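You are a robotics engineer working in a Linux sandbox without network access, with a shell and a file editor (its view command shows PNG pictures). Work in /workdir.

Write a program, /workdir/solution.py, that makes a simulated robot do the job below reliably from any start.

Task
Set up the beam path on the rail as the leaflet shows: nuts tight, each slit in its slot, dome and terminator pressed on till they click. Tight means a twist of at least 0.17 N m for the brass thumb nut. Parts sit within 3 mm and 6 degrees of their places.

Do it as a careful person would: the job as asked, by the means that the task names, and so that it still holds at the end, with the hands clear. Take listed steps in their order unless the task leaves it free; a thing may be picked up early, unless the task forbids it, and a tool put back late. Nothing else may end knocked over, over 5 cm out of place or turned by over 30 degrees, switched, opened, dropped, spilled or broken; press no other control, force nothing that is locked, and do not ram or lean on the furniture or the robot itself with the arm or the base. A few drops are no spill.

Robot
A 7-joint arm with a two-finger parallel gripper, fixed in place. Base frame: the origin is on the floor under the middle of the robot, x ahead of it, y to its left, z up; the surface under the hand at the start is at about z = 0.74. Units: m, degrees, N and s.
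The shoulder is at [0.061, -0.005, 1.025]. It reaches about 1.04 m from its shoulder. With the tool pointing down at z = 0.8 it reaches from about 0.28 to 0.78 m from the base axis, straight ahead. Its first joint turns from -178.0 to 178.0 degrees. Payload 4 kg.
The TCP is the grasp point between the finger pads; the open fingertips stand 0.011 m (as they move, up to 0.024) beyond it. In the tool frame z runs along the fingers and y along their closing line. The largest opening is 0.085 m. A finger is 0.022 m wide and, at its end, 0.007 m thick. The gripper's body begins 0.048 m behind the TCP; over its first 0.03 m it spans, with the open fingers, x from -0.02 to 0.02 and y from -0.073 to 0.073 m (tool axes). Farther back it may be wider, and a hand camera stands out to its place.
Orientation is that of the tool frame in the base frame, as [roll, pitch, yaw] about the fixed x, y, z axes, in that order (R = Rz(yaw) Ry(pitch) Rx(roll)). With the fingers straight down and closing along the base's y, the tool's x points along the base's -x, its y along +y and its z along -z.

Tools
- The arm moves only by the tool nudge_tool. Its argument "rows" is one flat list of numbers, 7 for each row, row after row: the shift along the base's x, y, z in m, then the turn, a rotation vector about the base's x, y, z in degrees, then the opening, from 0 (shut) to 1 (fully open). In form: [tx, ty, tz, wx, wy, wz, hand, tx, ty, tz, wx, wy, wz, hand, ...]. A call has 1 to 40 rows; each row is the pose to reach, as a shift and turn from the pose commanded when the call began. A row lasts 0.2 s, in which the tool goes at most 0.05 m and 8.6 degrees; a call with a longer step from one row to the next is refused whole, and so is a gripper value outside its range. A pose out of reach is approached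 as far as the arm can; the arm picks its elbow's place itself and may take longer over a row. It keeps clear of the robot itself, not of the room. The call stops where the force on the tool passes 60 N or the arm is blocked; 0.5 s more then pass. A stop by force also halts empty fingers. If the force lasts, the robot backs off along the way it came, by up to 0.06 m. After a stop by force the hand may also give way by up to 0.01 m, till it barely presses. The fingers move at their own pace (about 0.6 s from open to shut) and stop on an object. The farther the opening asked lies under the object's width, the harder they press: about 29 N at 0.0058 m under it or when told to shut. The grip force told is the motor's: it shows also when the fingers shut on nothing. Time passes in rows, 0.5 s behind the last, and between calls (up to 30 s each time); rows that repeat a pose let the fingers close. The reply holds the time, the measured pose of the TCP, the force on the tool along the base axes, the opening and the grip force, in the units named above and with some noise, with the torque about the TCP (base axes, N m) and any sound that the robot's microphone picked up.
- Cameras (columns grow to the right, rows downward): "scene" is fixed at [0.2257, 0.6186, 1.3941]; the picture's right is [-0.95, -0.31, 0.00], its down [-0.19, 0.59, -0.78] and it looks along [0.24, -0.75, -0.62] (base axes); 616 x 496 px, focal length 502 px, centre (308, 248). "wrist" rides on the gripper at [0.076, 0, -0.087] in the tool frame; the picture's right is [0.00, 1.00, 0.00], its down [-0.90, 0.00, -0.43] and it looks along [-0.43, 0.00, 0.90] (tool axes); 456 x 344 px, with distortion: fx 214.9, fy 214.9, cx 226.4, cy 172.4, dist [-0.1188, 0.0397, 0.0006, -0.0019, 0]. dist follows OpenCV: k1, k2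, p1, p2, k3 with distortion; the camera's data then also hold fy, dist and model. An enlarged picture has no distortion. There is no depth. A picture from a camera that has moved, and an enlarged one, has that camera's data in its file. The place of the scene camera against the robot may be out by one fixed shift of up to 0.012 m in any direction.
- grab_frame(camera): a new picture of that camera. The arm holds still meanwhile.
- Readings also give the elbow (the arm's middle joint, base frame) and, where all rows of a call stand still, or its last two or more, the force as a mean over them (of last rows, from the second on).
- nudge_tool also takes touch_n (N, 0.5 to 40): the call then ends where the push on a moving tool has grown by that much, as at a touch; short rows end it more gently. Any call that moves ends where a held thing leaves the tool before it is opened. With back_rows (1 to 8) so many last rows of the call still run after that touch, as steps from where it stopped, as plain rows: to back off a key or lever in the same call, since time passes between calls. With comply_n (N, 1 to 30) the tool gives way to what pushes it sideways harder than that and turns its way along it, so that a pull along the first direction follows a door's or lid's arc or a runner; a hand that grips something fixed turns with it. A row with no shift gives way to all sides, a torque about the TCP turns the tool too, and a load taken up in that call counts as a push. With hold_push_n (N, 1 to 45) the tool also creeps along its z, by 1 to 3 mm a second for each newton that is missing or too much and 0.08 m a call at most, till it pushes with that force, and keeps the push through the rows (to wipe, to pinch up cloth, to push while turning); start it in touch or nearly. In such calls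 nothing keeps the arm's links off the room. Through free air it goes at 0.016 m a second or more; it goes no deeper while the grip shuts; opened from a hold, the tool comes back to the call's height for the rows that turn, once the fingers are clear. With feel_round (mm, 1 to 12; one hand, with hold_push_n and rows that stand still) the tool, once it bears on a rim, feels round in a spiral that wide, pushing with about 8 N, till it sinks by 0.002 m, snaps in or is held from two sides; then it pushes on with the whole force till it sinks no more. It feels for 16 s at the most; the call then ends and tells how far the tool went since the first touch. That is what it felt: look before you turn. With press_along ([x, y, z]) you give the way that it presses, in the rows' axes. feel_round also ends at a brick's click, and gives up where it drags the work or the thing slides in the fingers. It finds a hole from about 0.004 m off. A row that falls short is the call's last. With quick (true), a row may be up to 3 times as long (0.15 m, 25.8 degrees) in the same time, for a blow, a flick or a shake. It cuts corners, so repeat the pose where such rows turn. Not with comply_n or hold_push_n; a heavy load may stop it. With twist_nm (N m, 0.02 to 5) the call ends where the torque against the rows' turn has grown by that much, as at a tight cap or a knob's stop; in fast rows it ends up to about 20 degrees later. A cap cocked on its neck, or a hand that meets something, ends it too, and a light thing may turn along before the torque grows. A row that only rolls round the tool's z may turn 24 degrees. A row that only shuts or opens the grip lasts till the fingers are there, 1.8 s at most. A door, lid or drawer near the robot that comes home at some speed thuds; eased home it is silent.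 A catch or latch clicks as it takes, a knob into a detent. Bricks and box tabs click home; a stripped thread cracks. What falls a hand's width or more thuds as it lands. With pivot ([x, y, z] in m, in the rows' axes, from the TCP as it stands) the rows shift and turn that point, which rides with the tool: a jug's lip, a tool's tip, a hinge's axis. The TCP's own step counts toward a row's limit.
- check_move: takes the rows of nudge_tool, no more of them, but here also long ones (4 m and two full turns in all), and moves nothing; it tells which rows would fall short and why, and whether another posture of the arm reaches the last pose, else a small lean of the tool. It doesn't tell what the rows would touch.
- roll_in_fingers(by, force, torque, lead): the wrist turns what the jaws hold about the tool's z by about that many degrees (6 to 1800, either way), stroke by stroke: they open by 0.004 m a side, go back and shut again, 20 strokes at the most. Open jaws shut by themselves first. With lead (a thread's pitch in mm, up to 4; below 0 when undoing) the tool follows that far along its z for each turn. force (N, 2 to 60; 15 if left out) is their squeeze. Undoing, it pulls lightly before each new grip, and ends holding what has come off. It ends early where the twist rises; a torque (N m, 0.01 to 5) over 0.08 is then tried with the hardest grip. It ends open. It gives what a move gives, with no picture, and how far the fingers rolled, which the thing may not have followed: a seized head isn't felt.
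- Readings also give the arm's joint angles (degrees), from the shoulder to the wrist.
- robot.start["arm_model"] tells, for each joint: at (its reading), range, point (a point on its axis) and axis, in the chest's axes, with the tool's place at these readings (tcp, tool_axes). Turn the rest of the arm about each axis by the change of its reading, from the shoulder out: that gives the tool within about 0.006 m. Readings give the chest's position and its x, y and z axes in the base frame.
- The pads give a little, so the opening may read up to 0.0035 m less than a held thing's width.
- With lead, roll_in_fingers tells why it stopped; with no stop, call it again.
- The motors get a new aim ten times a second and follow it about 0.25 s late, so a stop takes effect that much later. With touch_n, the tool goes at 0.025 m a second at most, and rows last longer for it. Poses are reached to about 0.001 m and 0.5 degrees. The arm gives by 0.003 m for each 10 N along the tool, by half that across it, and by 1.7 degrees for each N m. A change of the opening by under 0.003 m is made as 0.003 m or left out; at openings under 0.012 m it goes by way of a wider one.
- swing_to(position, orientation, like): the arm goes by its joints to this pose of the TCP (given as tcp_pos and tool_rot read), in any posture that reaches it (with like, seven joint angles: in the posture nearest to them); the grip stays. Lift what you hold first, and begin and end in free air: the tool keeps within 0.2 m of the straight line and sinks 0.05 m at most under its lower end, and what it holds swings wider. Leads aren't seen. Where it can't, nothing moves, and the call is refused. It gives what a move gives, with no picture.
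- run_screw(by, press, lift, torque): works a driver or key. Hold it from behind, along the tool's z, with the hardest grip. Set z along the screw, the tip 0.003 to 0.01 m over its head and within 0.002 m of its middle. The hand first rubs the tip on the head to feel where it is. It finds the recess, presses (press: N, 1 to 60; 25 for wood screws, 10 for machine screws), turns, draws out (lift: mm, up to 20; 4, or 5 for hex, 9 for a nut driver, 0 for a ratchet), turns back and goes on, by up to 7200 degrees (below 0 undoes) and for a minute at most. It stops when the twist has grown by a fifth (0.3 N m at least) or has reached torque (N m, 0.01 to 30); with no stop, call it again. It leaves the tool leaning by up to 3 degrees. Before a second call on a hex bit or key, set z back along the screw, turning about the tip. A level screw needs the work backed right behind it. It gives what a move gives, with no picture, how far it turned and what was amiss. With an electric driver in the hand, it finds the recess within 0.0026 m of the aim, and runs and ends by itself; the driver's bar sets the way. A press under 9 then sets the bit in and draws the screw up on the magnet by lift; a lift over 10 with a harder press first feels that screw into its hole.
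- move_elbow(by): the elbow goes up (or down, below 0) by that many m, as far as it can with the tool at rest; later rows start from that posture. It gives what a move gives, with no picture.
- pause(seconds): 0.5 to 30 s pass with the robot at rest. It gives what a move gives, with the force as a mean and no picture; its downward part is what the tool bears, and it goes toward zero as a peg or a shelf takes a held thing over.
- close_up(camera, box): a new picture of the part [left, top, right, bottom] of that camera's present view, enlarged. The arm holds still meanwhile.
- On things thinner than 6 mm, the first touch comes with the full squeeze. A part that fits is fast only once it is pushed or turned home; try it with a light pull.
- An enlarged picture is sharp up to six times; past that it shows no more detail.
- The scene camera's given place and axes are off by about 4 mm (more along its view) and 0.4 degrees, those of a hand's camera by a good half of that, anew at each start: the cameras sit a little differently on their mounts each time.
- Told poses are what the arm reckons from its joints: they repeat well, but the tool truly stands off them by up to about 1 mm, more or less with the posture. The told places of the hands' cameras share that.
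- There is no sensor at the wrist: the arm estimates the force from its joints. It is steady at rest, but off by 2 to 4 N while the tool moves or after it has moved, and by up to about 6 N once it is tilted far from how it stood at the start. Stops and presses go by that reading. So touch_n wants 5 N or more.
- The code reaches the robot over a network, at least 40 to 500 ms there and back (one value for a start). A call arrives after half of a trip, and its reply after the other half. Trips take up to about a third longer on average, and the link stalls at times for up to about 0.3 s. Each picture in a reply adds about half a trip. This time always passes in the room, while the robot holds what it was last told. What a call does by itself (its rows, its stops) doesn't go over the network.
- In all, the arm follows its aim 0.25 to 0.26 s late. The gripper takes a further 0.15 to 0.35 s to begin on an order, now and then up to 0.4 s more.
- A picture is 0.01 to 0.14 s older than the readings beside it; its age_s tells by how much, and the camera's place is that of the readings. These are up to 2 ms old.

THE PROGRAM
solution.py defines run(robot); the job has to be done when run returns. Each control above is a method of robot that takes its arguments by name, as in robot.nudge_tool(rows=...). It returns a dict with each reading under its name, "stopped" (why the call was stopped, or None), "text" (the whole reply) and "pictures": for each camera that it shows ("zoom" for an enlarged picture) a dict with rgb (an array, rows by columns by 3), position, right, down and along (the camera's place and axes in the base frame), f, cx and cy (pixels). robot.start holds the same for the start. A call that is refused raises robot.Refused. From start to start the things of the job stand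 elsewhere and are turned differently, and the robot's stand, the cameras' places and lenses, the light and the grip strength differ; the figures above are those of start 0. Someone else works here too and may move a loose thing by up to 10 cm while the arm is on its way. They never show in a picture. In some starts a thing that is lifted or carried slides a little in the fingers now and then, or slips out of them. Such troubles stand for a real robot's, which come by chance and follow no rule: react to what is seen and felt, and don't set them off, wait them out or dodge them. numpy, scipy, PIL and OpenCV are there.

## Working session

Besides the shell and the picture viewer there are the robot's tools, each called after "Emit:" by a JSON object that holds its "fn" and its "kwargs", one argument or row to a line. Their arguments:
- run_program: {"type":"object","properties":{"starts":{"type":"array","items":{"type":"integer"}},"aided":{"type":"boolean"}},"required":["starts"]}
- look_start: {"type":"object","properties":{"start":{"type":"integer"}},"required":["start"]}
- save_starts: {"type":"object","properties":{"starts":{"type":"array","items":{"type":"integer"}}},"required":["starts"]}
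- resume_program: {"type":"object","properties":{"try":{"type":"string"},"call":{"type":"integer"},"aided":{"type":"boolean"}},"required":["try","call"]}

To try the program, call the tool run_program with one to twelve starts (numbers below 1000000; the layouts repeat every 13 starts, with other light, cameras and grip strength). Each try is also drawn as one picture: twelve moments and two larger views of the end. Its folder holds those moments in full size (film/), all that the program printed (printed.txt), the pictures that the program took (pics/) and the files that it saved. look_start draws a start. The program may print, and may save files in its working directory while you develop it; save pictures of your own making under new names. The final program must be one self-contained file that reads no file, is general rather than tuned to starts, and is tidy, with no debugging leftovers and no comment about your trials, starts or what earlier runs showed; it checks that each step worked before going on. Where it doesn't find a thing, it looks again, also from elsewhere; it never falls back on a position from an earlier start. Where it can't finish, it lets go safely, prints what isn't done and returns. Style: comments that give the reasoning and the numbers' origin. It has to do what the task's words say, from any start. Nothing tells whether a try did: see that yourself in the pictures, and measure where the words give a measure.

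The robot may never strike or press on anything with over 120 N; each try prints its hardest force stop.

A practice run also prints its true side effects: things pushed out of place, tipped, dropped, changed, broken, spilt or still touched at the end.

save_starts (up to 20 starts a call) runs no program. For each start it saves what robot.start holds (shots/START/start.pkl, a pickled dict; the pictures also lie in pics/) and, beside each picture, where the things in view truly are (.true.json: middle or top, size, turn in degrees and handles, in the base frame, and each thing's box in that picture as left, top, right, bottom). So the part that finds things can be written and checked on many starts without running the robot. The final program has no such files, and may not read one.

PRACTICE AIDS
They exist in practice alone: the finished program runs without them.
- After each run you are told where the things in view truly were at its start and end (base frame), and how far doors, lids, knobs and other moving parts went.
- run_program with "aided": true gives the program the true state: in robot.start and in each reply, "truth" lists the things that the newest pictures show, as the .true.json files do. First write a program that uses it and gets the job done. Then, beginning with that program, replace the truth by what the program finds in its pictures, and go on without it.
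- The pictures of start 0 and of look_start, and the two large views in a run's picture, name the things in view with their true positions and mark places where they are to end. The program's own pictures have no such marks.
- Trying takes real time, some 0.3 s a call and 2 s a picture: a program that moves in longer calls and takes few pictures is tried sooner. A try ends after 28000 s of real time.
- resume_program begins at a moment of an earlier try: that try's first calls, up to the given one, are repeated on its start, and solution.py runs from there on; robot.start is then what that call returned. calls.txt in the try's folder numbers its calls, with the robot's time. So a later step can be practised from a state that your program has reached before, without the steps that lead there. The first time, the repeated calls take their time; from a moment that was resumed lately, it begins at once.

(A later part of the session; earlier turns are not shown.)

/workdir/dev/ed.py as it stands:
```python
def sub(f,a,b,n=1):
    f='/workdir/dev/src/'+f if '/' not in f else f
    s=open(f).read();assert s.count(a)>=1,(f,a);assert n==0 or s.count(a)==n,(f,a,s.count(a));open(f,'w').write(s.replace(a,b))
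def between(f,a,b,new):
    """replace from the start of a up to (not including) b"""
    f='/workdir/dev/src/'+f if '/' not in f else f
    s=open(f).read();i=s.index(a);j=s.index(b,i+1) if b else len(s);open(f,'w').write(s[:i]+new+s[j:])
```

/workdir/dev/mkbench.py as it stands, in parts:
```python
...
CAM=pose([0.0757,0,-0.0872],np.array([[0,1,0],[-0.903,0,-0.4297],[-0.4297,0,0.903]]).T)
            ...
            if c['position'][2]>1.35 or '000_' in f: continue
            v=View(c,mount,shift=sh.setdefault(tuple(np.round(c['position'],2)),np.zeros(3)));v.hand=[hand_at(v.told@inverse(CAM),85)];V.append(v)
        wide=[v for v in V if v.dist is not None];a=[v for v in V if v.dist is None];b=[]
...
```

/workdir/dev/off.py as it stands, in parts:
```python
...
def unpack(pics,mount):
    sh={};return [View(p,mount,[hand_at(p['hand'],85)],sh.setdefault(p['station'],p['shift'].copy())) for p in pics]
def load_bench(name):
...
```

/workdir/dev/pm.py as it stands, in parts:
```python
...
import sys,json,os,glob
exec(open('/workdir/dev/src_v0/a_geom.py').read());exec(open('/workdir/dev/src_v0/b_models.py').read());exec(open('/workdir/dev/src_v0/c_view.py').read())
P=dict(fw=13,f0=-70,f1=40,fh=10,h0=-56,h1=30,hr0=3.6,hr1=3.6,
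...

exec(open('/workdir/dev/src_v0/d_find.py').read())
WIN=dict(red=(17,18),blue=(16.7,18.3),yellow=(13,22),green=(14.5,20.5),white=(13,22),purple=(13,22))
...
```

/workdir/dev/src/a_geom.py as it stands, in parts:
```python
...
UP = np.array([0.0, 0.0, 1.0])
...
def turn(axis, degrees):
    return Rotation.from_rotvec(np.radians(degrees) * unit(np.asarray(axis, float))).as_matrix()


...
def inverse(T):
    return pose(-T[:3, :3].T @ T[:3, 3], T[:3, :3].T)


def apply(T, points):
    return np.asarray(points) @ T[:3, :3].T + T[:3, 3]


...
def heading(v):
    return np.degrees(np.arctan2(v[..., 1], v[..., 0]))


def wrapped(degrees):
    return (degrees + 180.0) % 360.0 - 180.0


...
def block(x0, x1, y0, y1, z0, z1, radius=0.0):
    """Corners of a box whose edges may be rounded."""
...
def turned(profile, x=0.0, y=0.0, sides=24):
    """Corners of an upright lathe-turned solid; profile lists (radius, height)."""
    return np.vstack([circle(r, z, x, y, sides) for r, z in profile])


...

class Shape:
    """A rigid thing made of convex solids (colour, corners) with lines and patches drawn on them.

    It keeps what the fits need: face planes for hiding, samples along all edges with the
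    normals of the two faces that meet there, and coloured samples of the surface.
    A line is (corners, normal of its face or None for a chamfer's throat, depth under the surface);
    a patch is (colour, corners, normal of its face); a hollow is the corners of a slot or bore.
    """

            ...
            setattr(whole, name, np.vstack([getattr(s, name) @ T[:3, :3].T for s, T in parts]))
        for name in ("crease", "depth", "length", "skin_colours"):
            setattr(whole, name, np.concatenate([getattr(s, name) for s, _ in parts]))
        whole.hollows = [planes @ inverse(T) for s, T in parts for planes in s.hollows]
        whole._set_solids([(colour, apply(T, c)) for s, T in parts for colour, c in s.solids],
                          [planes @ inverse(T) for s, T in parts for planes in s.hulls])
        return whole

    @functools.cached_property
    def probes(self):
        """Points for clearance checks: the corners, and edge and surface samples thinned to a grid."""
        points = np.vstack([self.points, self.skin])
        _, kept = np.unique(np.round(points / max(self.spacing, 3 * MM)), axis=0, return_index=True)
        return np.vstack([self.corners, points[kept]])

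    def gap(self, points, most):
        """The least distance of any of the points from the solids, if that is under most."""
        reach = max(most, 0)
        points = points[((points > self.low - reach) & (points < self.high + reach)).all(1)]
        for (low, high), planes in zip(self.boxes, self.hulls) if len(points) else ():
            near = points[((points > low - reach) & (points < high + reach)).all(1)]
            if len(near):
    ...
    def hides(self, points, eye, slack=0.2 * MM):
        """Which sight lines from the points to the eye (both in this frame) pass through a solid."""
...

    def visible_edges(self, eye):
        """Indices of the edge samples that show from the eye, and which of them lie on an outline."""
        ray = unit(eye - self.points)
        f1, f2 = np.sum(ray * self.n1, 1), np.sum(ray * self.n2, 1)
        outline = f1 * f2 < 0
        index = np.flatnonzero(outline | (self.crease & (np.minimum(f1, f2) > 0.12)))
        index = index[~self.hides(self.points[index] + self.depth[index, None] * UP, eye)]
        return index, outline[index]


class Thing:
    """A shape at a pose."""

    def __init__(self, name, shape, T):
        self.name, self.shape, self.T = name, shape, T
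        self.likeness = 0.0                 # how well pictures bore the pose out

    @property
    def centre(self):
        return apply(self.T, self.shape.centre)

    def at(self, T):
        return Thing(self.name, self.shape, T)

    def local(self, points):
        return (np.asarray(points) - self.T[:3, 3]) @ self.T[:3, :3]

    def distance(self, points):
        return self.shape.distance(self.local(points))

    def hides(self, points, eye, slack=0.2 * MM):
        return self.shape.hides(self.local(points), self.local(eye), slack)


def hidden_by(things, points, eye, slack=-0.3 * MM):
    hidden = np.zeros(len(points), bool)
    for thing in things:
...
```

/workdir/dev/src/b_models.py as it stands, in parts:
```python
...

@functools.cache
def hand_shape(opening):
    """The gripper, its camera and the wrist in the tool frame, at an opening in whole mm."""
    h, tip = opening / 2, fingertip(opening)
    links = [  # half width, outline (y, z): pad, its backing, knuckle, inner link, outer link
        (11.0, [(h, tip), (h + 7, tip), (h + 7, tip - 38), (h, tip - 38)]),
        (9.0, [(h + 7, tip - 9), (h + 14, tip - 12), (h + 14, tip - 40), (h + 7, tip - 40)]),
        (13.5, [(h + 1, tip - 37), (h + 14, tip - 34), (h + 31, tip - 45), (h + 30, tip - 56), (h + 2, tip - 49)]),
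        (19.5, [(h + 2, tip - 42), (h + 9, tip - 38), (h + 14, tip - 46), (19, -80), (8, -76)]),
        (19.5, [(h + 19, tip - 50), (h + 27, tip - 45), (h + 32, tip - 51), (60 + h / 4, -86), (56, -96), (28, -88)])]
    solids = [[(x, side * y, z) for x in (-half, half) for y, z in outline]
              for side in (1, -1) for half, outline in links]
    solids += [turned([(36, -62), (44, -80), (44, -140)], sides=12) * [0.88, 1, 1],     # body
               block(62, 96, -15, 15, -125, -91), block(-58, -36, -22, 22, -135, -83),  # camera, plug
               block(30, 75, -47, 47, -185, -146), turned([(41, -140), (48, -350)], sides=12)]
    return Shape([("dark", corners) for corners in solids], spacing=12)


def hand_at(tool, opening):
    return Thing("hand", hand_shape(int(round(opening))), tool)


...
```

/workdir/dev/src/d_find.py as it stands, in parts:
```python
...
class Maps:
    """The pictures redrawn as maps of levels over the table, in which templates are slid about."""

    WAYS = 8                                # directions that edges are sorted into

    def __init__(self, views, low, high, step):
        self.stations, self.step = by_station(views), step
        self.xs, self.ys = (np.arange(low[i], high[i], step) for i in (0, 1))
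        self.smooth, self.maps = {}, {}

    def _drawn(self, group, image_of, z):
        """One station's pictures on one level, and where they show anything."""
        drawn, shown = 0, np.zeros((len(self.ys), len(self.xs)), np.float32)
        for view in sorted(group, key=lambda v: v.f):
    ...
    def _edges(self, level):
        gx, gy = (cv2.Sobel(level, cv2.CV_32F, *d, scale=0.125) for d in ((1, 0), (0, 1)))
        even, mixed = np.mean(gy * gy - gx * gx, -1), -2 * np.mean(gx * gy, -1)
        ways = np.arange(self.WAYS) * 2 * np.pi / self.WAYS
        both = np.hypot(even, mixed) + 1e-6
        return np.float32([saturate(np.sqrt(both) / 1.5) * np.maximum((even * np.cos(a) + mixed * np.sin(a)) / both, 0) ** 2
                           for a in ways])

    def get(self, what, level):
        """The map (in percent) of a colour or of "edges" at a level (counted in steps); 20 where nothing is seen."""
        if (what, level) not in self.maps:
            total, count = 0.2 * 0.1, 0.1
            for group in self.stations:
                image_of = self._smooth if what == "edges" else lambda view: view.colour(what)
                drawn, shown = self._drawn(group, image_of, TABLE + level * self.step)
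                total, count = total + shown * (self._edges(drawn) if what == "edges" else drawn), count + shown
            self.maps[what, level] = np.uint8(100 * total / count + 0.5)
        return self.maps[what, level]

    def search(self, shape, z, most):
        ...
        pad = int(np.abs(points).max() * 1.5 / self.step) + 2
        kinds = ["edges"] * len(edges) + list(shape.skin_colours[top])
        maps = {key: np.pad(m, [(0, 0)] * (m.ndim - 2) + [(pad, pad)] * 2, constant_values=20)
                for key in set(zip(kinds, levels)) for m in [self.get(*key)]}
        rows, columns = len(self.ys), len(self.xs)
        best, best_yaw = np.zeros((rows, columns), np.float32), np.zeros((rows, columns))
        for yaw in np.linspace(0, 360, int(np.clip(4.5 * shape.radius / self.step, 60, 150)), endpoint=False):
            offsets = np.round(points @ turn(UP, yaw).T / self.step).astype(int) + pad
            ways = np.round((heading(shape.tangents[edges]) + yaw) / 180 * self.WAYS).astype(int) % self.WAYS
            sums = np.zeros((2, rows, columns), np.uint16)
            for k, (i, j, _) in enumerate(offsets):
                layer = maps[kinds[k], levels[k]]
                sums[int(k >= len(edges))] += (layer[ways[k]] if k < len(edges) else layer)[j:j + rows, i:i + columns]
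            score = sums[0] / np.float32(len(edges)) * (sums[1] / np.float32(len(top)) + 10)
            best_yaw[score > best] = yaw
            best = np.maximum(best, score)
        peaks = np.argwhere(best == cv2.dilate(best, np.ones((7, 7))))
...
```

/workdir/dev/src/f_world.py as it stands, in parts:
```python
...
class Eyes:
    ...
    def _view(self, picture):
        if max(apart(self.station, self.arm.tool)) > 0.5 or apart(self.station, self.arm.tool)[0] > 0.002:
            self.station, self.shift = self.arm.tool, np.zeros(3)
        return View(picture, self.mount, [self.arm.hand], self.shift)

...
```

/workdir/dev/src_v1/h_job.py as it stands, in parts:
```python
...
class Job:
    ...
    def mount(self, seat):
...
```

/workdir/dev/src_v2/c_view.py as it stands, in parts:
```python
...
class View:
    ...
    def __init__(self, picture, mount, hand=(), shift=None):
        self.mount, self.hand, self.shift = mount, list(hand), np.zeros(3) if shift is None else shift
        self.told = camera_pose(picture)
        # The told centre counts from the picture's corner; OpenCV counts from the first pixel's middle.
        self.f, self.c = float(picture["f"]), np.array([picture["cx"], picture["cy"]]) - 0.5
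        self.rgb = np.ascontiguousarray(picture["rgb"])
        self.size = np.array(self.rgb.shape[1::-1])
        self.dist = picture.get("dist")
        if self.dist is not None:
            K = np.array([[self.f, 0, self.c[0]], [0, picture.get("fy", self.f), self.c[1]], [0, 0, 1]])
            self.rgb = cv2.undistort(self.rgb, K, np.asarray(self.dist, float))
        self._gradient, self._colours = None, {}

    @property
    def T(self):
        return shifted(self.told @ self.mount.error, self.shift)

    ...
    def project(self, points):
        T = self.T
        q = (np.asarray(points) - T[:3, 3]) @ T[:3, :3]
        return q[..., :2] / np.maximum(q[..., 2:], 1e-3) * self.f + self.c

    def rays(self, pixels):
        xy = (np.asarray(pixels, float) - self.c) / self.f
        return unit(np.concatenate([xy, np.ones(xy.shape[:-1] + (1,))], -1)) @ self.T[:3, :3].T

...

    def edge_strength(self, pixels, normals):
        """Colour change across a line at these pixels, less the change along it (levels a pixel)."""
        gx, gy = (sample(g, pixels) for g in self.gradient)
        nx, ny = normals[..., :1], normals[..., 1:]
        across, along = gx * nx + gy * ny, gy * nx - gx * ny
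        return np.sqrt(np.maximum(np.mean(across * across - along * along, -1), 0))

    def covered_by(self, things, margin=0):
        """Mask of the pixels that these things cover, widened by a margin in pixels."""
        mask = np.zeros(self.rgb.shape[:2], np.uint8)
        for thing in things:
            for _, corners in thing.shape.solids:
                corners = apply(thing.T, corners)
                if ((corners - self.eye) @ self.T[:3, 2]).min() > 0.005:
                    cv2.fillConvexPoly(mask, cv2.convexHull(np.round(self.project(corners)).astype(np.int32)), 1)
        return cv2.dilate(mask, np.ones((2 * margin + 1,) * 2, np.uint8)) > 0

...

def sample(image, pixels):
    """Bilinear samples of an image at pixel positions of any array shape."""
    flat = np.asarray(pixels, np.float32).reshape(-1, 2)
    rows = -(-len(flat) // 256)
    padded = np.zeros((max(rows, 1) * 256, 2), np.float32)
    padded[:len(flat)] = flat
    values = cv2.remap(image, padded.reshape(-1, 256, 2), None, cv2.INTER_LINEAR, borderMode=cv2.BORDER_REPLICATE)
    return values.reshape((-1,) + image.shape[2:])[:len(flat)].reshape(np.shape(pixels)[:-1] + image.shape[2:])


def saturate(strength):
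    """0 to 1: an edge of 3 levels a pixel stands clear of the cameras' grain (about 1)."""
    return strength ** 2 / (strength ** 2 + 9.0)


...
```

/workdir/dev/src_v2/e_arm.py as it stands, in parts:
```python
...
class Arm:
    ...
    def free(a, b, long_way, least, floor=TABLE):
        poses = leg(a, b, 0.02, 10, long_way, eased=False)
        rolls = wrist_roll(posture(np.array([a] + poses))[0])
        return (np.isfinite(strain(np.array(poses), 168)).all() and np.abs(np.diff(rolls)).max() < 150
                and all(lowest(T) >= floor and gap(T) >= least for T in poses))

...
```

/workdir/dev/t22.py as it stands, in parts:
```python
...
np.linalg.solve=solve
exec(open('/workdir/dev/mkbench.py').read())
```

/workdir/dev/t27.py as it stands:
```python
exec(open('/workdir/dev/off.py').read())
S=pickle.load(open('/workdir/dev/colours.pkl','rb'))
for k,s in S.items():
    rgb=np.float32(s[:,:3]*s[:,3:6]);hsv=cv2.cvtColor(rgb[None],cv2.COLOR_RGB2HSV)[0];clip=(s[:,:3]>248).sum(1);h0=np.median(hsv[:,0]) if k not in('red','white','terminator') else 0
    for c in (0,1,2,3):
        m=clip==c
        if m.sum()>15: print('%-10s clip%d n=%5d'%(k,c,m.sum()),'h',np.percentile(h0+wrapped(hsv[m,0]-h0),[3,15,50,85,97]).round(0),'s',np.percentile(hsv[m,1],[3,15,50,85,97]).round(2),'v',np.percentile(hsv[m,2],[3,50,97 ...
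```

```bash
cd /workdir; export OMP_NUM_THREADS=1 OPENBLAS_NUM_THREADS=1; python3 - <<'E'
exec(open('/workdir/dev/ed.py').read())
F='b_models.py'
between(F,'@functools.cache\ndef hand_shape','    h, tip = opening','''@functools.cache
def hand_shape(opening, in_sight=False):
    """The gripper, its camera and the wrist in the tool frame, at an opening in whole mm; or only what the camera sees of them."""
''')
between(F,'    solids += [turned([(36, -62)','    return Shape([("dark"','''    solids.append(turned([(36, -62), (44, -80), (44, -140)], sides=12) * [0.88, 1, 1])     # the body
    if not in_sight:                        # the camera, its plug, its bracket and the wrist
        solids += [block(62, 96, -15, 15, -125, -91), block(-58, -36, -22, 22, -135, -83),
                   block(30, 75, -47, 47, -185, -146), turned([(41, -140), (48, -350)], sides=12)]
''')
sub(F,'''def hand_at(tool, opening):
    return Thing("hand", hand_shape(int(round(opening))), tool)''','''def hand_at(tool, opening, in_sight=False):
    return Thing("hand", hand_shape(int(round(opening)), in_sight), tool)''')
sub('f_world.py','[self.arm.hand], self.shift','[hand_at(self.arm.tool, self.arm.opening, True)], self.shift')
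sub('/workdir/dev/off.py',"hand_at(p['hand'],85)","hand_at(p['hand'],85,True)")
sub('/workdir/dev/mkbench.py',"inverse(CAM),85)","inverse(CAM),85,True)")

# colours
F='c_view.py'
sub(F,'        self._gradient, self._colours = None, {}\n','        self._colours, self._edge_maps = {}, {}\n')
between(F,'    @property\n    def gradient','    def edge_strength','''    @functools.cached_property
    def gradient(self):
        smooth = cv2.GaussianBlur(self.rgb.astype(np.float32), (0, 0), 0.8)
        return [cv2.Sobel(smooth, cv2.CV_32F, *d, scale=0.125) for d in ((1, 0), (0, 1))]

''')
between(F,'    def covered_by','def sample(','''    def edge_maps(self, blur):
        """For each of the WAYS that an edge may run: how much better than by chance (in percent) one is found
        at each pixel, give or take some pixels of blur. In print and other clutter, chance is high."""
        if blur not in self._edge_maps:
            strength, shares, normals = edge_ways(*self.gradient)
            pixels = np.float32(np.indices(self.size).T)
            crest = (strength > sample(strength, pixels + normals)) & (strength >= sample(strength, pixels - normals))
            maps = []
            for share in shares:
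                near = np.minimum(cv2.GaussianBlur(crest * saturate(strength) * share, (0, 0), blur) * 2.5 * blur, 1)
                maps.append(np.int8(100 * (near - cv2.blur(near, (10 * blur + 1,) * 2))))
            self._edge_maps[blur] = np.array(maps)
        return self._edge_maps[blur]

    @functools.cached_property
    def clear(self):
        """Mask of the pixels that the hand leaves free."""
        mask = np.ones(self.rgb.shape[:2], np.uint8)
        for corners in (apply(thing.T, corners) for thing in self.hand for _, corners in thing.shape.solids):
            if ((corners - self.eye) @ self.T[:3, 2]).min() > 0.005:
                cv2.fillConvexPoly(mask, cv2.convexHull(np.round(self.project(corners)).astype(np.int32)), 0)
        return cv2.erode(mask, np.ones((5, 5), np.uint8)) > 0

    def colour(self, name):
        """How well each pixel fits a named colour, 0 to 1; "clear" is whatever the hand leaves free."""
        if name not in self._colours:
            rgb = cv2.GaussianBlur(self.rgb.astype(np.float32), (0, 0), 0.9)
            # Balancing on the table (a faintly green grey) takes out the light's and camera's cast.
            fits = 1 if name == "clear" else colour_fit(name, rgb * np.float32([0.60, 0.62, 0.61] / self.mount.table_colour), rgb > 249)
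            self._colours[name] = np.uint8(255 * fits * self.clear)
        return self._colours[name] / np.float32(255)


WAYS = 8                                    # directions that edges are sorted into


def edge_ways(gx, gy):
    """From a picture's colour gradients: the strength of its edges, their shares in the WAYS, and their normals."""
    even, mixed = np.mean(gy * gy - gx * gx, -1), -2 * np.mean(gx * gy, -1)
    square = np.hypot(even, mixed) + 1e-6
    shares = [np.maximum((even * math.cos(a) + mixed * math.sin(a)) / square, 0) ** 2 for a in np.arange(WAYS) * 2 * np.pi / WAYS]
    along = np.arctan2(mixed, even) / 2
    return np.sqrt(square), shares, np.stack([-np.sin(along), np.cos(along)], -1)


def way_of(tangents):
    return np.round(heading(tangents) / 180 * WAYS).astype(int) % WAYS


# Hue (degrees) and saturation ranges, read off balanced pictures of the parts. The dome is "amber".
HUES = {"pink": (331, 351, 0.19, 0.46), "red": (354, 371, 0.42, 0.95), "orange": (14, 25, 0.48, 1), "amber": (24.5, 35, 0.5, 1),
        "brass": (35, 44.5, 0.42, 0.84), "yellow": (42.3, 49, 0.6, 1), "green": (108, 148, 0.3, 0.9), "teal": (165, 200, 0.3, 1),
        "blue": (212, 234, 0.42, 0.9), "purple": (252, 282, 0.25, 0.75), "cream": (36, 62, 0.085, 0.26),
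        "navy": (197, 229, 0.11, 0.33), "white": (20, 66, 0.03, 0.1)}


def within(values, low, high, soft):
    return np.clip(np.minimum(values - low, high - values) / soft + 0.5, 0, 1)


def colour_fit(name, rgb, clipped):
    """0 to 1 for each balanced pixel, on a scale where the table's value is 0.62."""
    if name in HUES:
        # A clipped channel may be any brighter, so it gets what this colour would have beside the next channel.
        low, high, pale, strong = HUES[name]
        typical = cv2.cvtColor(np.float32([[[(low + high) / 2 % 360, (pale + strong) / 2, 1]]]), cv2.COLOR_HSV2RGB)[0, 0]
        glaring = clipped.any(-1)
        light, unknown = rgb[glaring] / typical, clipped[glaring]
        light = np.where(unknown.all(1), light.max(1), light[np.arange(len(light)), np.argmax(typical * ~unknown, 1)])
        rgb[glaring] = np.maximum(rgb[glaring], light[:, None] * typical * unknown)
    hue, saturation, value = np.moveaxis(cv2.cvtColor(rgb, cv2.COLOR_RGB2HSV), -1, 0)
    if name == "dark":
        return within(value, -1, 0.27, 0.12) * within(saturation * value, -1, 0.06, 0.04)
    if name == "grey":
        return within(saturation * value, -1, 0.15, 0.06)
    if name == "white":                     # ivory: too pale for its hue to be read, but warmer than the table
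        red, green, blue = np.moveaxis(cv2.GaussianBlur(rgb, (0, 0), 1.2) + 1e-3, -1, 0)
        return within(red / green, 0.988, 1.07, 0.016) * within(blue / green, 0.91, 0.995, 0.025) * within(value, 0.42, 9, 0.45)
    if name == "bright":                    # bare metal, which may mirror anything pale
        return within(saturation * value, -1, 0.15, 0.06) * within(value, 0.36, 9, 0.2)
    if name == "table":
        return within(saturation, -1, 0.1, 0.03) * within(value, 0.48, 0.74, 0.06)
    if name == "bore":
        return within(value, -1, 0.36, 0.2)
    fits = within(wrapped(hue - (low + high) / 2), (low - high) / 2, (high - low) / 2, 2.5)
    return fits * within(saturation, pale, strong + 0.05 * (strong == 1), min(pale / 2, 0.1)) * within(value, 0.1, 1.4, 0.08)


''')
F='d_find.py'
sub(F,'    WAYS = 8                                # directions that edges are sorted into\n\n','')
between(F,'        gx, gy = (cv2.Sobel(level','    def get(','''        strength, shares, _ = edge_ways(*(cv2.Sobel(level, cv2.CV_32F, *d, scale=0.125) for d in ((1, 0), (0, 1))))
        return saturate(strength / 1.5) * np.array(shares)

''')
sub(F,'np.round((heading(shape.tangents[edges]) + yaw) / 180 * self.WAYS).astype(int) % self.WAYS','way_of(shape.tangents[edges] @ turn(UP, yaw).T)')

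F='a_geom.py'
sub(F,'class Shape:','''def crossing(planes, origins, rays):
    """How far along each ray it enters and leaves a convex solid; it misses if it would leave first."""
    rate = rays @ planes[:, :3].T
    t = -(origins @ planes[:, :3].T + planes[:, 3]) / np.where(np.abs(rate) < 1e-9, 1e-9, rate)
    return np.where(rate <= -1e-9, t, 0).max(1), np.where(rate > -1e-9, t, np.inf).min(1)


class Shape:''')
sub(F,'    def visible_edges(self','''    def cast(self, origins, rays):
        """How far each ray (a unit vector) goes till it meets the material."""
        origins, hit = np.broadcast_to(origins, rays.shape), np.full(len(rays), np.inf)
        for box, planes in zip(self.boxes, self.hulls):
            to_middle = box.mean(0) - origins
            near = np.flatnonzero(np.sum(to_middle ** 2, 1) - np.sum(to_middle * rays, 1) ** 2 < np.sum((box[1] - box[0]) ** 2) / 4)
            enter, leave = crossing(planes, origins[near], rays[near])
            hit[near] = np.minimum(hit[near], np.where(enter < leave, enter, np.inf))
        met = np.flatnonzero(np.isfinite(hit))
        for planes in self.hollows:
            enter, leave = crossing(planes, origins[met], rays[met])
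            hit[met] = np.where((enter < hit[met]) & (hit[met] < leave), leave, hit[met])
        return hit

    def visible_edges(self''')
sub(F,'''        return self.shape.hides(self.local(points), self.local(eye), slack)
''','''        return self.shape.hides(self.local(points), self.local(eye), slack)

    def cast(self, origins, rays):
        return self.shape.cast(self.local(origins), rays @ self.T[:3, :3])
''')
E
grep -n "^# ---" dev/src/*.py; python3 dev/mkbench.py 006_start3 006_start12| sed 's/np.float64//g'; sed -i "s/colour_fit(MARK.get(k,k),rgb\[None,m\],hsv\[None,m\])/colour_fit(MARK.get(k,k),rgb[None,m],s[None,m,:3]>249)/" dev/t27.py; python3 dev/t27.py | awk '{print $1,$2,$NF}' | tr '\n' ';'
```

```text
dev/src/a_geom.py:17:# ------------------------------------------------------------------ poses (4 x 4, metres)
dev/src/a_geom.py:90:# ------------------------------------------------------------------ solid models (drawn in mm)
dev/src/b_models.py:2:# ------------------------------------------------------------------ the hand
dev/src/b_models.py:32:# ------------------------------------------------------------------ the job's parts
dev/src/c_view.py:2:# ------------------------------------------------------------------ pictures and edge fitting
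dev/src/d_find.py:2:# ------------------------------------------------------------------ finding the small parts
dev/src/d_find.py:180:# ------------------------------------------------------------------ finding what stands upright
dev/src/e_arm.py:2:# ------------------------------------------------------------------ the arm
dev/src/f_world.py:2:# ------------------------------------------------------------------ the wrist camera
dev/src/f_world.py:67:# ------------------------------------------------------------------ what lies where
dev/src/g_plan.py:2:# ------------------------------------------------------------------ planning grasps
dev/src/h_job.py:2:# ------------------------------------------------------------------ the job
[0.37, 0.41, 0.42, 0.15]
006_start12 12 18 0 [149. 156. 153.] [ 0.4 -1.  -3.8] [(0.7), (0.72), 0.0]
[0.36, 0.47, 0.43, 0.16]
006_start3 3 18 0 [167. 166. 148.] [-0.1  2.4 -3. ] [(0.69), (0.75), 0.0]
orange clip0 1.00;orange clip1 0.99;yellow clip0 0.97;yellow clip1 0.96;blue clip0 0.96;green clip0 0.85;white clip0 0.72;white clip1 0.96;white clip2 1.00;white clip3 1.00;purple clip0 0.88;powder clip0 1.00;powder clip1 1.00;dome clip0 0.99;dome clip1 0.77;nut clip0 0.98;nut clip1 0.83;nut clip2 0.26;terminator clip0 0.94;red clip0 0.87;red clip1 1.00;
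```

```bash
cd /workdir && ls dev dev/src runs && wc -l dev/src/*.py && cat dev/src/a_geom.py
```

```text
dev:
bench
build.py
colours.pkl
dev.py
dims2.pkl
ed.py
found0.pkl
found1.pkl
found10.pkl
found11.pkl
found12.pkl
found2.pkl
found3.pkl
found4.pkl
found5.pkl
found6.pkl
found7.pkl
found8.pkl
found9.pkl
full.py
lay.py
mini.py
mkbench.py
mont.py
off.py
pm.py
prof1.py
quick.py
src
src_v0
src_v1
src_v2
sumlog.py
t1.pkl
t1.py
t10.py
t11.py
t12.py
t13.py
t14.py
t1b.pkl
t1b.py
t1c.pkl
t1c.py
t2.pkl
t2.py
t20.py
t21.py
t22.py
t23.py
t24.py
t25.py
t26.py
t27.py
t3.py
t4.pkl
t4.py
t4b.pkl
t5.py
t6.py
t7.py
t8.py
t9.py
x1.py
x_close.py
x_collect.py
x_survey.py
x_sweep.py

dev/src:
a_geom.py
b_models.py
c_view.py
d_find.py
e_arm.py
f_world.py
g_plan.py
h_job.py

runs:
002_start0
003_start0
004_start0
005_start0
005_start1
005_start7
006_start10
006_start11
006_start12
006_start2
006_start3
006_start4
006_start5
006_start6
006_start8
006_start9
007_start0
007_start6
007_start9
009_start13
009_start14
009_start15
009_start18
010_start0
011_start0
012_start0
013_start0
014_start0
015_start0
016_start27
016_start28
016_start29
016_start30
017_start39
017_start40
017_start41
017_start42
017_start43
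017_start44
017_start45
   312 dev/src/a_geom.py
   141 dev/src/b_models.py
   308 dev/src/c_view.py
   296 dev/src/d_find.py
   261 dev/src/e_arm.py
   276 dev/src/f_world.py
   175 dev/src/g_plan.py
   455 dev/src/h_job.py
  2224 total
import collections
import copy
import functools
import itertools
import math

import cv2
import numpy as np
from scipy import linalg, ndimage
from scipy.spatial import ConvexHull
from scipy.spatial.transform import Rotation

MM = 0.001
UP = np.array([0.0, 0.0, 1.0])


# ------------------------------------------------------------------ poses (4 x 4, metres)

def unit(v):
    return v / (np.linalg.norm(v, axis=-1, keepdims=True) + 1e-12)


def turn(axis, degrees):
    return Rotation.from_rotvec(np.radians(degrees) * unit(np.asarray(axis, float))).as_matrix()


def pose(position=(0, 0, 0), rotation=None):
    T = np.eye(4)
    T[:3, 3] = position
    if rotation is not None:
        T[:3, :3] = rotation
    return T


def flat_pose(x, y, z, yaw=0.0):
    return pose((x, y, z), turn(UP, yaw))


def inverse(T):
    return pose(-T[:3, :3].T @ T[:3, 3], T[:3, :3].T)


def apply(T, points):
    return np.asarray(points) @ T[:3, :3].T + T[:3, 3]


def shifted(T, by):
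    return pose(T[:3, 3] + by, T[:3, :3])


def backed(tool, by):
    """A tool pose drawn back along its fingers."""
    return shifted(tool, -by * tool[:3, 2])


def from_twist(t):
    return pose(t[:3], Rotation.from_rotvec(t[3:]).as_matrix())


def to_twist(T):
    return np.r_[T[:3, 3], Rotation.from_matrix(T[:3, :3]).as_rotvec()]


def apart(A, B):
    """Distance (m) and angle (degrees) between two poses."""
    twist = to_twist(inverse(A) @ B)
    return np.linalg.norm(twist[:3]), np.degrees(np.linalg.norm(twist[3:]))


def angle_between(a, b):
    return np.degrees(np.arccos(np.clip(np.sum(unit(a) * unit(b), -1), -1, 1)))


def rotation_between(a, b):
    """The shortest rotation that takes direction a to direction b."""
    axis = np.cross(a, b)
    if np.linalg.norm(axis) < 1e-9:
        axis = np.cross(a, [0.6, 0.8, 0.01])
    return turn(axis, angle_between(a, b))


def heading(v):
    return np.degrees(np.arctan2(v[..., 1], v[..., 0]))


def wrapped(degrees):
    return (degrees + 180.0) % 360.0 - 180.0


# ------------------------------------------------------------------ solid models (drawn in mm)

def block(x0, x1, y0, y1, z0, z1, radius=0.0):
    """Corners of a box whose edges may be rounded."""
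    points = []
    for sign in itertools.product((-1, 1), repeat=3):
        corner = np.where(np.array(sign) < 0, (x0, y0, z0), (x1, y1, z1)) - radius * np.array(sign)
        ways = list(itertools.product((0, 1), repeat=3))[1:] if radius else [(1, 1, 1)]
        points += [corner + radius * unit(np.multiply(way, sign) * 1.0) for way in ways]
    return np.array(points)


def circle(radius, z, x=0.0, y=0.0, sides=24):
    a = np.arange(sides) * 2 * np.pi / sides
    return np.c_[x + radius * np.cos(a), y + radius * np.sin(a), np.full(sides, float(z))]


def turned(profile, x=0.0, y=0.0, sides=24):
    """Corners of an upright lathe-turned solid; profile lists (radius, height)."""
    return np.vstack([circle(r, z, x, y, sides) for r, z in profile])


def oblong(x, y, half_x, half_y, z):
    return np.array([[x + i * half_x, y + j * half_y, z] for i, j in ((-1, -1), (1, -1), (1, 1), (-1, 1))])


def mouth(rim, throat):
    """Lines of a chamfered opening in a top face: its rim, and the throat under the chamfer."""
    return [(rim, UP, 0.0), (throat, None, rim[0, 2] - throat[0, 2])]


def crossing(planes, origins, rays):
    """How far along each ray it enters and leaves a convex solid; it misses if it would leave first."""
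    rate = rays @ planes[:, :3].T
    t = -(origins @ planes[:, :3].T + planes[:, 3]) / np.where(np.abs(rate) < 1e-9, 1e-9, rate)
    return np.where(rate <= -1e-9, t, 0).max(1), np.where(rate > -1e-9, t, np.inf).min(1)


class Shape:
    """A rigid thing made of convex solids (colour, corners) with lines and patches drawn on them.

    It keeps what the fits need: face planes for hiding, samples along all edges with the
    normals of the two faces that meet there, and coloured samples of the surface.
    A line is (corners, normal of its face or None for a chamfer's throat, depth under the surface);
    a patch is (colour, corners, normal of its face); a hollow is the corners of a slot or bore.
    """

    def __init__(self, solids, lines=(), spacing=1.5, patches=(), hollows=(), round_about_z=False):
        self.round = round_about_z
        self.spacing = spacing * MM
        self.hollows = [np.unique(ConvexHull(np.multiply(c, MM)).equations.round(7), axis=0) for c in hollows]
        hulls, edges, skin = [], [], []
        for colour, corners in solids:
            corners = np.asarray(corners, float) * MM
            hull = ConvexHull(corners)
            hulls.append(np.unique(hull.equations.round(7), axis=0))
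            for face, others in enumerate(hull.neighbors):
                for k, other in enumerate(others):
                    n1, n2 = hull.equations[face, :3], hull.equations[other, :3]
                    if other > face and n1 @ n2 < 0.9999:
                        a, b = corners[np.delete(hull.simplices[face], k)]
                        edges.append((a, b, n1, n2, n1 @ n2 < 0.85, 0.0))
            skin += [(p, n, colour) for p, n in self._surface(corners, hull)]
        for corners, normal, depth in list(lines) + [(c, n, 0.0) for _, c, n in patches]:
            corners = np.asarray(corners, float) * MM
            for a, b in zip(corners, np.roll(corners, -1, 0)):
                n = unit(unit(np.cross(UP, b - a)) + UP) if normal is None else np.asarray(normal, float)
                edges.append((a, b, n, n, True, depth * MM))
        rows = []
        for a, b, n1, n2, crease, depth in edges:
            length = np.linalg.norm(b - a)
            count = max(1, round(length / self.spacing))
            for s in (np.arange(count) + 0.5) / count:
                rows.append(np.r_[a + s * (b - a), (b - a) / length, n1, n2, crease, depth, length / count / MM])
        rows = np.array(rows)
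        self.points, self.tangents, self.n1, self.n2 = (rows[:, i:i + 3] for i in (0, 3, 6, 9))
        self.crease, self.depth, self.length = rows[:, 12] > 0, rows[:, 13], rows[:, 14]
        self._set_solids([(colour, np.asarray(c, float) * MM) for colour, c in solids], hulls)
        points, normals = np.array([s[0] for s in skin]), np.array([s[1] for s in skin])
        outer = self.distance(points + 0.3 * MM * normals) > 0
        self.skin, self.skin_normals = points[outer], normals[outer]
        self.skin_colours = np.array([s[2] for s in skin], object)[outer]
        for colour, corners, normal in patches:
            slab = ConvexHull(np.vstack([np.add(corners, np.multiply(normal, d)) for d in (-0.5, 0.5)]) * MM).equations
            self.skin_colours[(self.skin @ slab[:, :3].T + slab[:, 3]).max(1) < 0] = colour

    def _set_solids(self, solids, hulls):
        self.solids, self.hulls, self.planes = solids, hulls, np.vstack(hulls)
        self.first_plane = np.cumsum([0] + [len(h) for h in hulls[:-1]])
        self.boxes = np.array([(c.min(0), c.max(0)) for _, c in solids])
        self.corners = np.vstack([c for _, c in solids])
        self.low, self.high = self.corners.min(0), self.corners.max(0)
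        self.centre = (self.low + self.high) / 2
        self.radius = np.linalg.norm(self.corners - self.centre, axis=1).max()

    @staticmethod
    def joined(parts):
        """One shape made of several (shape, pose) pairs."""
        whole = copy.copy(parts[0][0])
        whole.__dict__.pop("probes", None)
        for name in ("points", "skin"):
            setattr(whole, name, np.vstack([apply(T, getattr(s, name)) for s, T in parts]))
        for name in ("tangents", "n1", "n2", "skin_normals"):
            setattr(whole, name, np.vstack([getattr(s, name) @ T[:3, :3].T for s, T in parts]))
        for name in ("crease", "depth", "length", "skin_colours"):
            setattr(whole, name, np.concatenate([getattr(s, name) for s, _ in parts]))
        whole.hollows = [planes @ inverse(T) for s, T in parts for planes in s.hollows]
        whole._set_solids([(colour, apply(T, c)) for s, T in parts for colour, c in s.solids],
                          [planes @ inverse(T) for s, T in parts for planes in s.hulls])
        return whole

    def probes(self):
        """Points for clearance checks: the corners, and edge and surface samples thinned to a grid."""
        points = np.vstack([self.points, self.skin])
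        _, kept = np.unique(np.round(points / max(self.spacing, 3 * MM)), axis=0, return_index=True)
        return np.vstack([self.corners, points[kept]])

    def gap(self, points, most):
        """The least distance of any of the points from the solids, if that is under most."""
        reach = max(most, 0)
        points = points[((points > self.low - reach) & (points < self.high + reach)).all(1)]
        for (low, high), planes in zip(self.boxes, self.hulls) if len(points) else ():
            near = points[((points > low - reach) & (points < high + reach)).all(1)]
            if len(near):
                most = min(most, (near @ planes[:, :3].T + planes[:, 3]).max(1).min())
        return most

    def _surface(self, corners, hull):
        """Evenly spread (point, normal) pairs on a hull, from a low-discrepancy sequence."""
        a, b, c = (corners[hull.simplices[:, i]] for i in range(3))
        area = np.cumsum(np.linalg.norm(np.cross(b - a, c - a), axis=1) / 2)
        count = int(np.clip(area[-1] / (2 * self.spacing) ** 2, 8, 400))
        k = np.arange(count) + 0.5
        face = np.searchsorted(area, k / count * area[-1])
        u, v = np.sqrt(k * 0.7548777 % 1)[:, None], (k * 0.5698403 % 1)[:, None]
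        return zip(a[face] * (1 - u) + b[face] * u * (1 - v) + c[face] * u * v, hull.equations[face, :3])

    def distance(self, points):
        """Signed distance to the nearest face plane: exact over faces, a little short at corners."""
        return functools.reduce(np.minimum, ((points @ planes[:, :3].T + planes[:, 3]).max(1) for planes in self.hulls))

    def depth_in(self, points):
        """How deep points lie in the material (below 0: outside), with the hollows taken out."""
        depth = -self.distance(points)
        inside = depth > 0
        for planes in self.hollows if inside.any() else ():
            depth[inside] = np.minimum(depth[inside], (points[inside] @ planes[:, :3].T + planes[:, 3]).max(1))
        return depth

    def hides(self, points, eye, slack=0.2 * MM):
        """Which sight lines from the points to the eye (both in this frame) pass through a solid."""
        ray = eye - points
        to_centre = self.centre - points
        along = np.clip(np.sum(to_centre * ray, 1) / np.sum(ray * ray, 1), 0, 1)
        near = np.linalg.norm(to_centre - along[:, None] * ray, axis=1) < self.radius - min(slack, 0)
        hidden = np.zeros(len(points), bool)
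        if near.any():
            outside = points[near] @ self.planes[:, :3].T + self.planes[:, 3] + slack
            rate = ray[near] @ self.planes[:, :3].T
            t = -outside / np.where(np.abs(rate) < 1e-12, 1e-12, rate)
            enter = np.maximum.reduceat(np.where(rate <= -1e-12, t, 0), self.first_plane, 1)
            leave = np.minimum.reduceat(np.where(rate > -1e-12, t, 1), self.first_plane, 1)
            hidden[near] = (np.maximum(enter, 0) < np.minimum(leave, 1)).any(1)
        return hidden

    def cast(self, origins, rays):
        """How far each ray (a unit vector) goes till it meets the material."""
        origins, hit = np.broadcast_to(origins, rays.shape), np.full(len(rays), np.inf)
        for box, planes in zip(self.boxes, self.hulls):
            to_middle = box.mean(0) - origins
            near = np.flatnonzero(np.sum(to_middle ** 2, 1) - np.sum(to_middle * rays, 1) ** 2 < np.sum((box[1] - box[0]) ** 2) / 4)
            enter, leave = crossing(planes, origins[near], rays[near])
            hit[near] = np.minimum(hit[near], np.where(enter < leave, enter, np.inf))
        met = np.flatnonzero(np.isfinite(hit))
        for planes in self.hollows:
            enter, leave = crossing(planes, origins[met], rays[met])
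            hit[met] = np.where((enter < hit[met]) & (hit[met] < leave), leave, hit[met])
        return hit

    def visible_edges(self, eye):
        """Indices of the edge samples that show from the eye, and which of them lie on an outline."""
        ray = unit(eye - self.points)
        f1, f2 = np.sum(ray * self.n1, 1), np.sum(ray * self.n2, 1)
        outline = f1 * f2 < 0
        index = np.flatnonzero(outline | (self.crease & (np.minimum(f1, f2) > 0.12)))
        index = index[~self.hides(self.points[index] + self.depth[index, None] * UP, eye)]
        return index, outline[index]


class Thing:
    """A shape at a pose."""

    def __init__(self, name, shape, T):
        self.name, self.shape, self.T = name, shape, T
        self.likeness = 0.0                 # how well pictures bore the pose out

    @property
    def centre(self):
        return apply(self.T, self.shape.centre)

    def at(self, T):
        return Thing(self.name, self.shape, T)

    def local(self, points):
        return (np.asarray(points) - self.T[:3, 3]) @ self.T[:3, :3]

    def distance(self, points):
        return self.shape.distance(self.local(points))

    def hides(self, points, eye, slack=0.2 * MM):
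        return self.shape.hides(self.local(points), self.local(eye), slack)

    def cast(self, origins, rays):
        return self.shape.cast(self.local(origins), rays @ self.T[:3, :3])


def hidden_by(things, points, eye, slack=-0.3 * MM):
    hidden = np.zeros(len(points), bool)
    for thing in things:
        hidden |= thing.hides(points, eye, slack)
    return hidden
```

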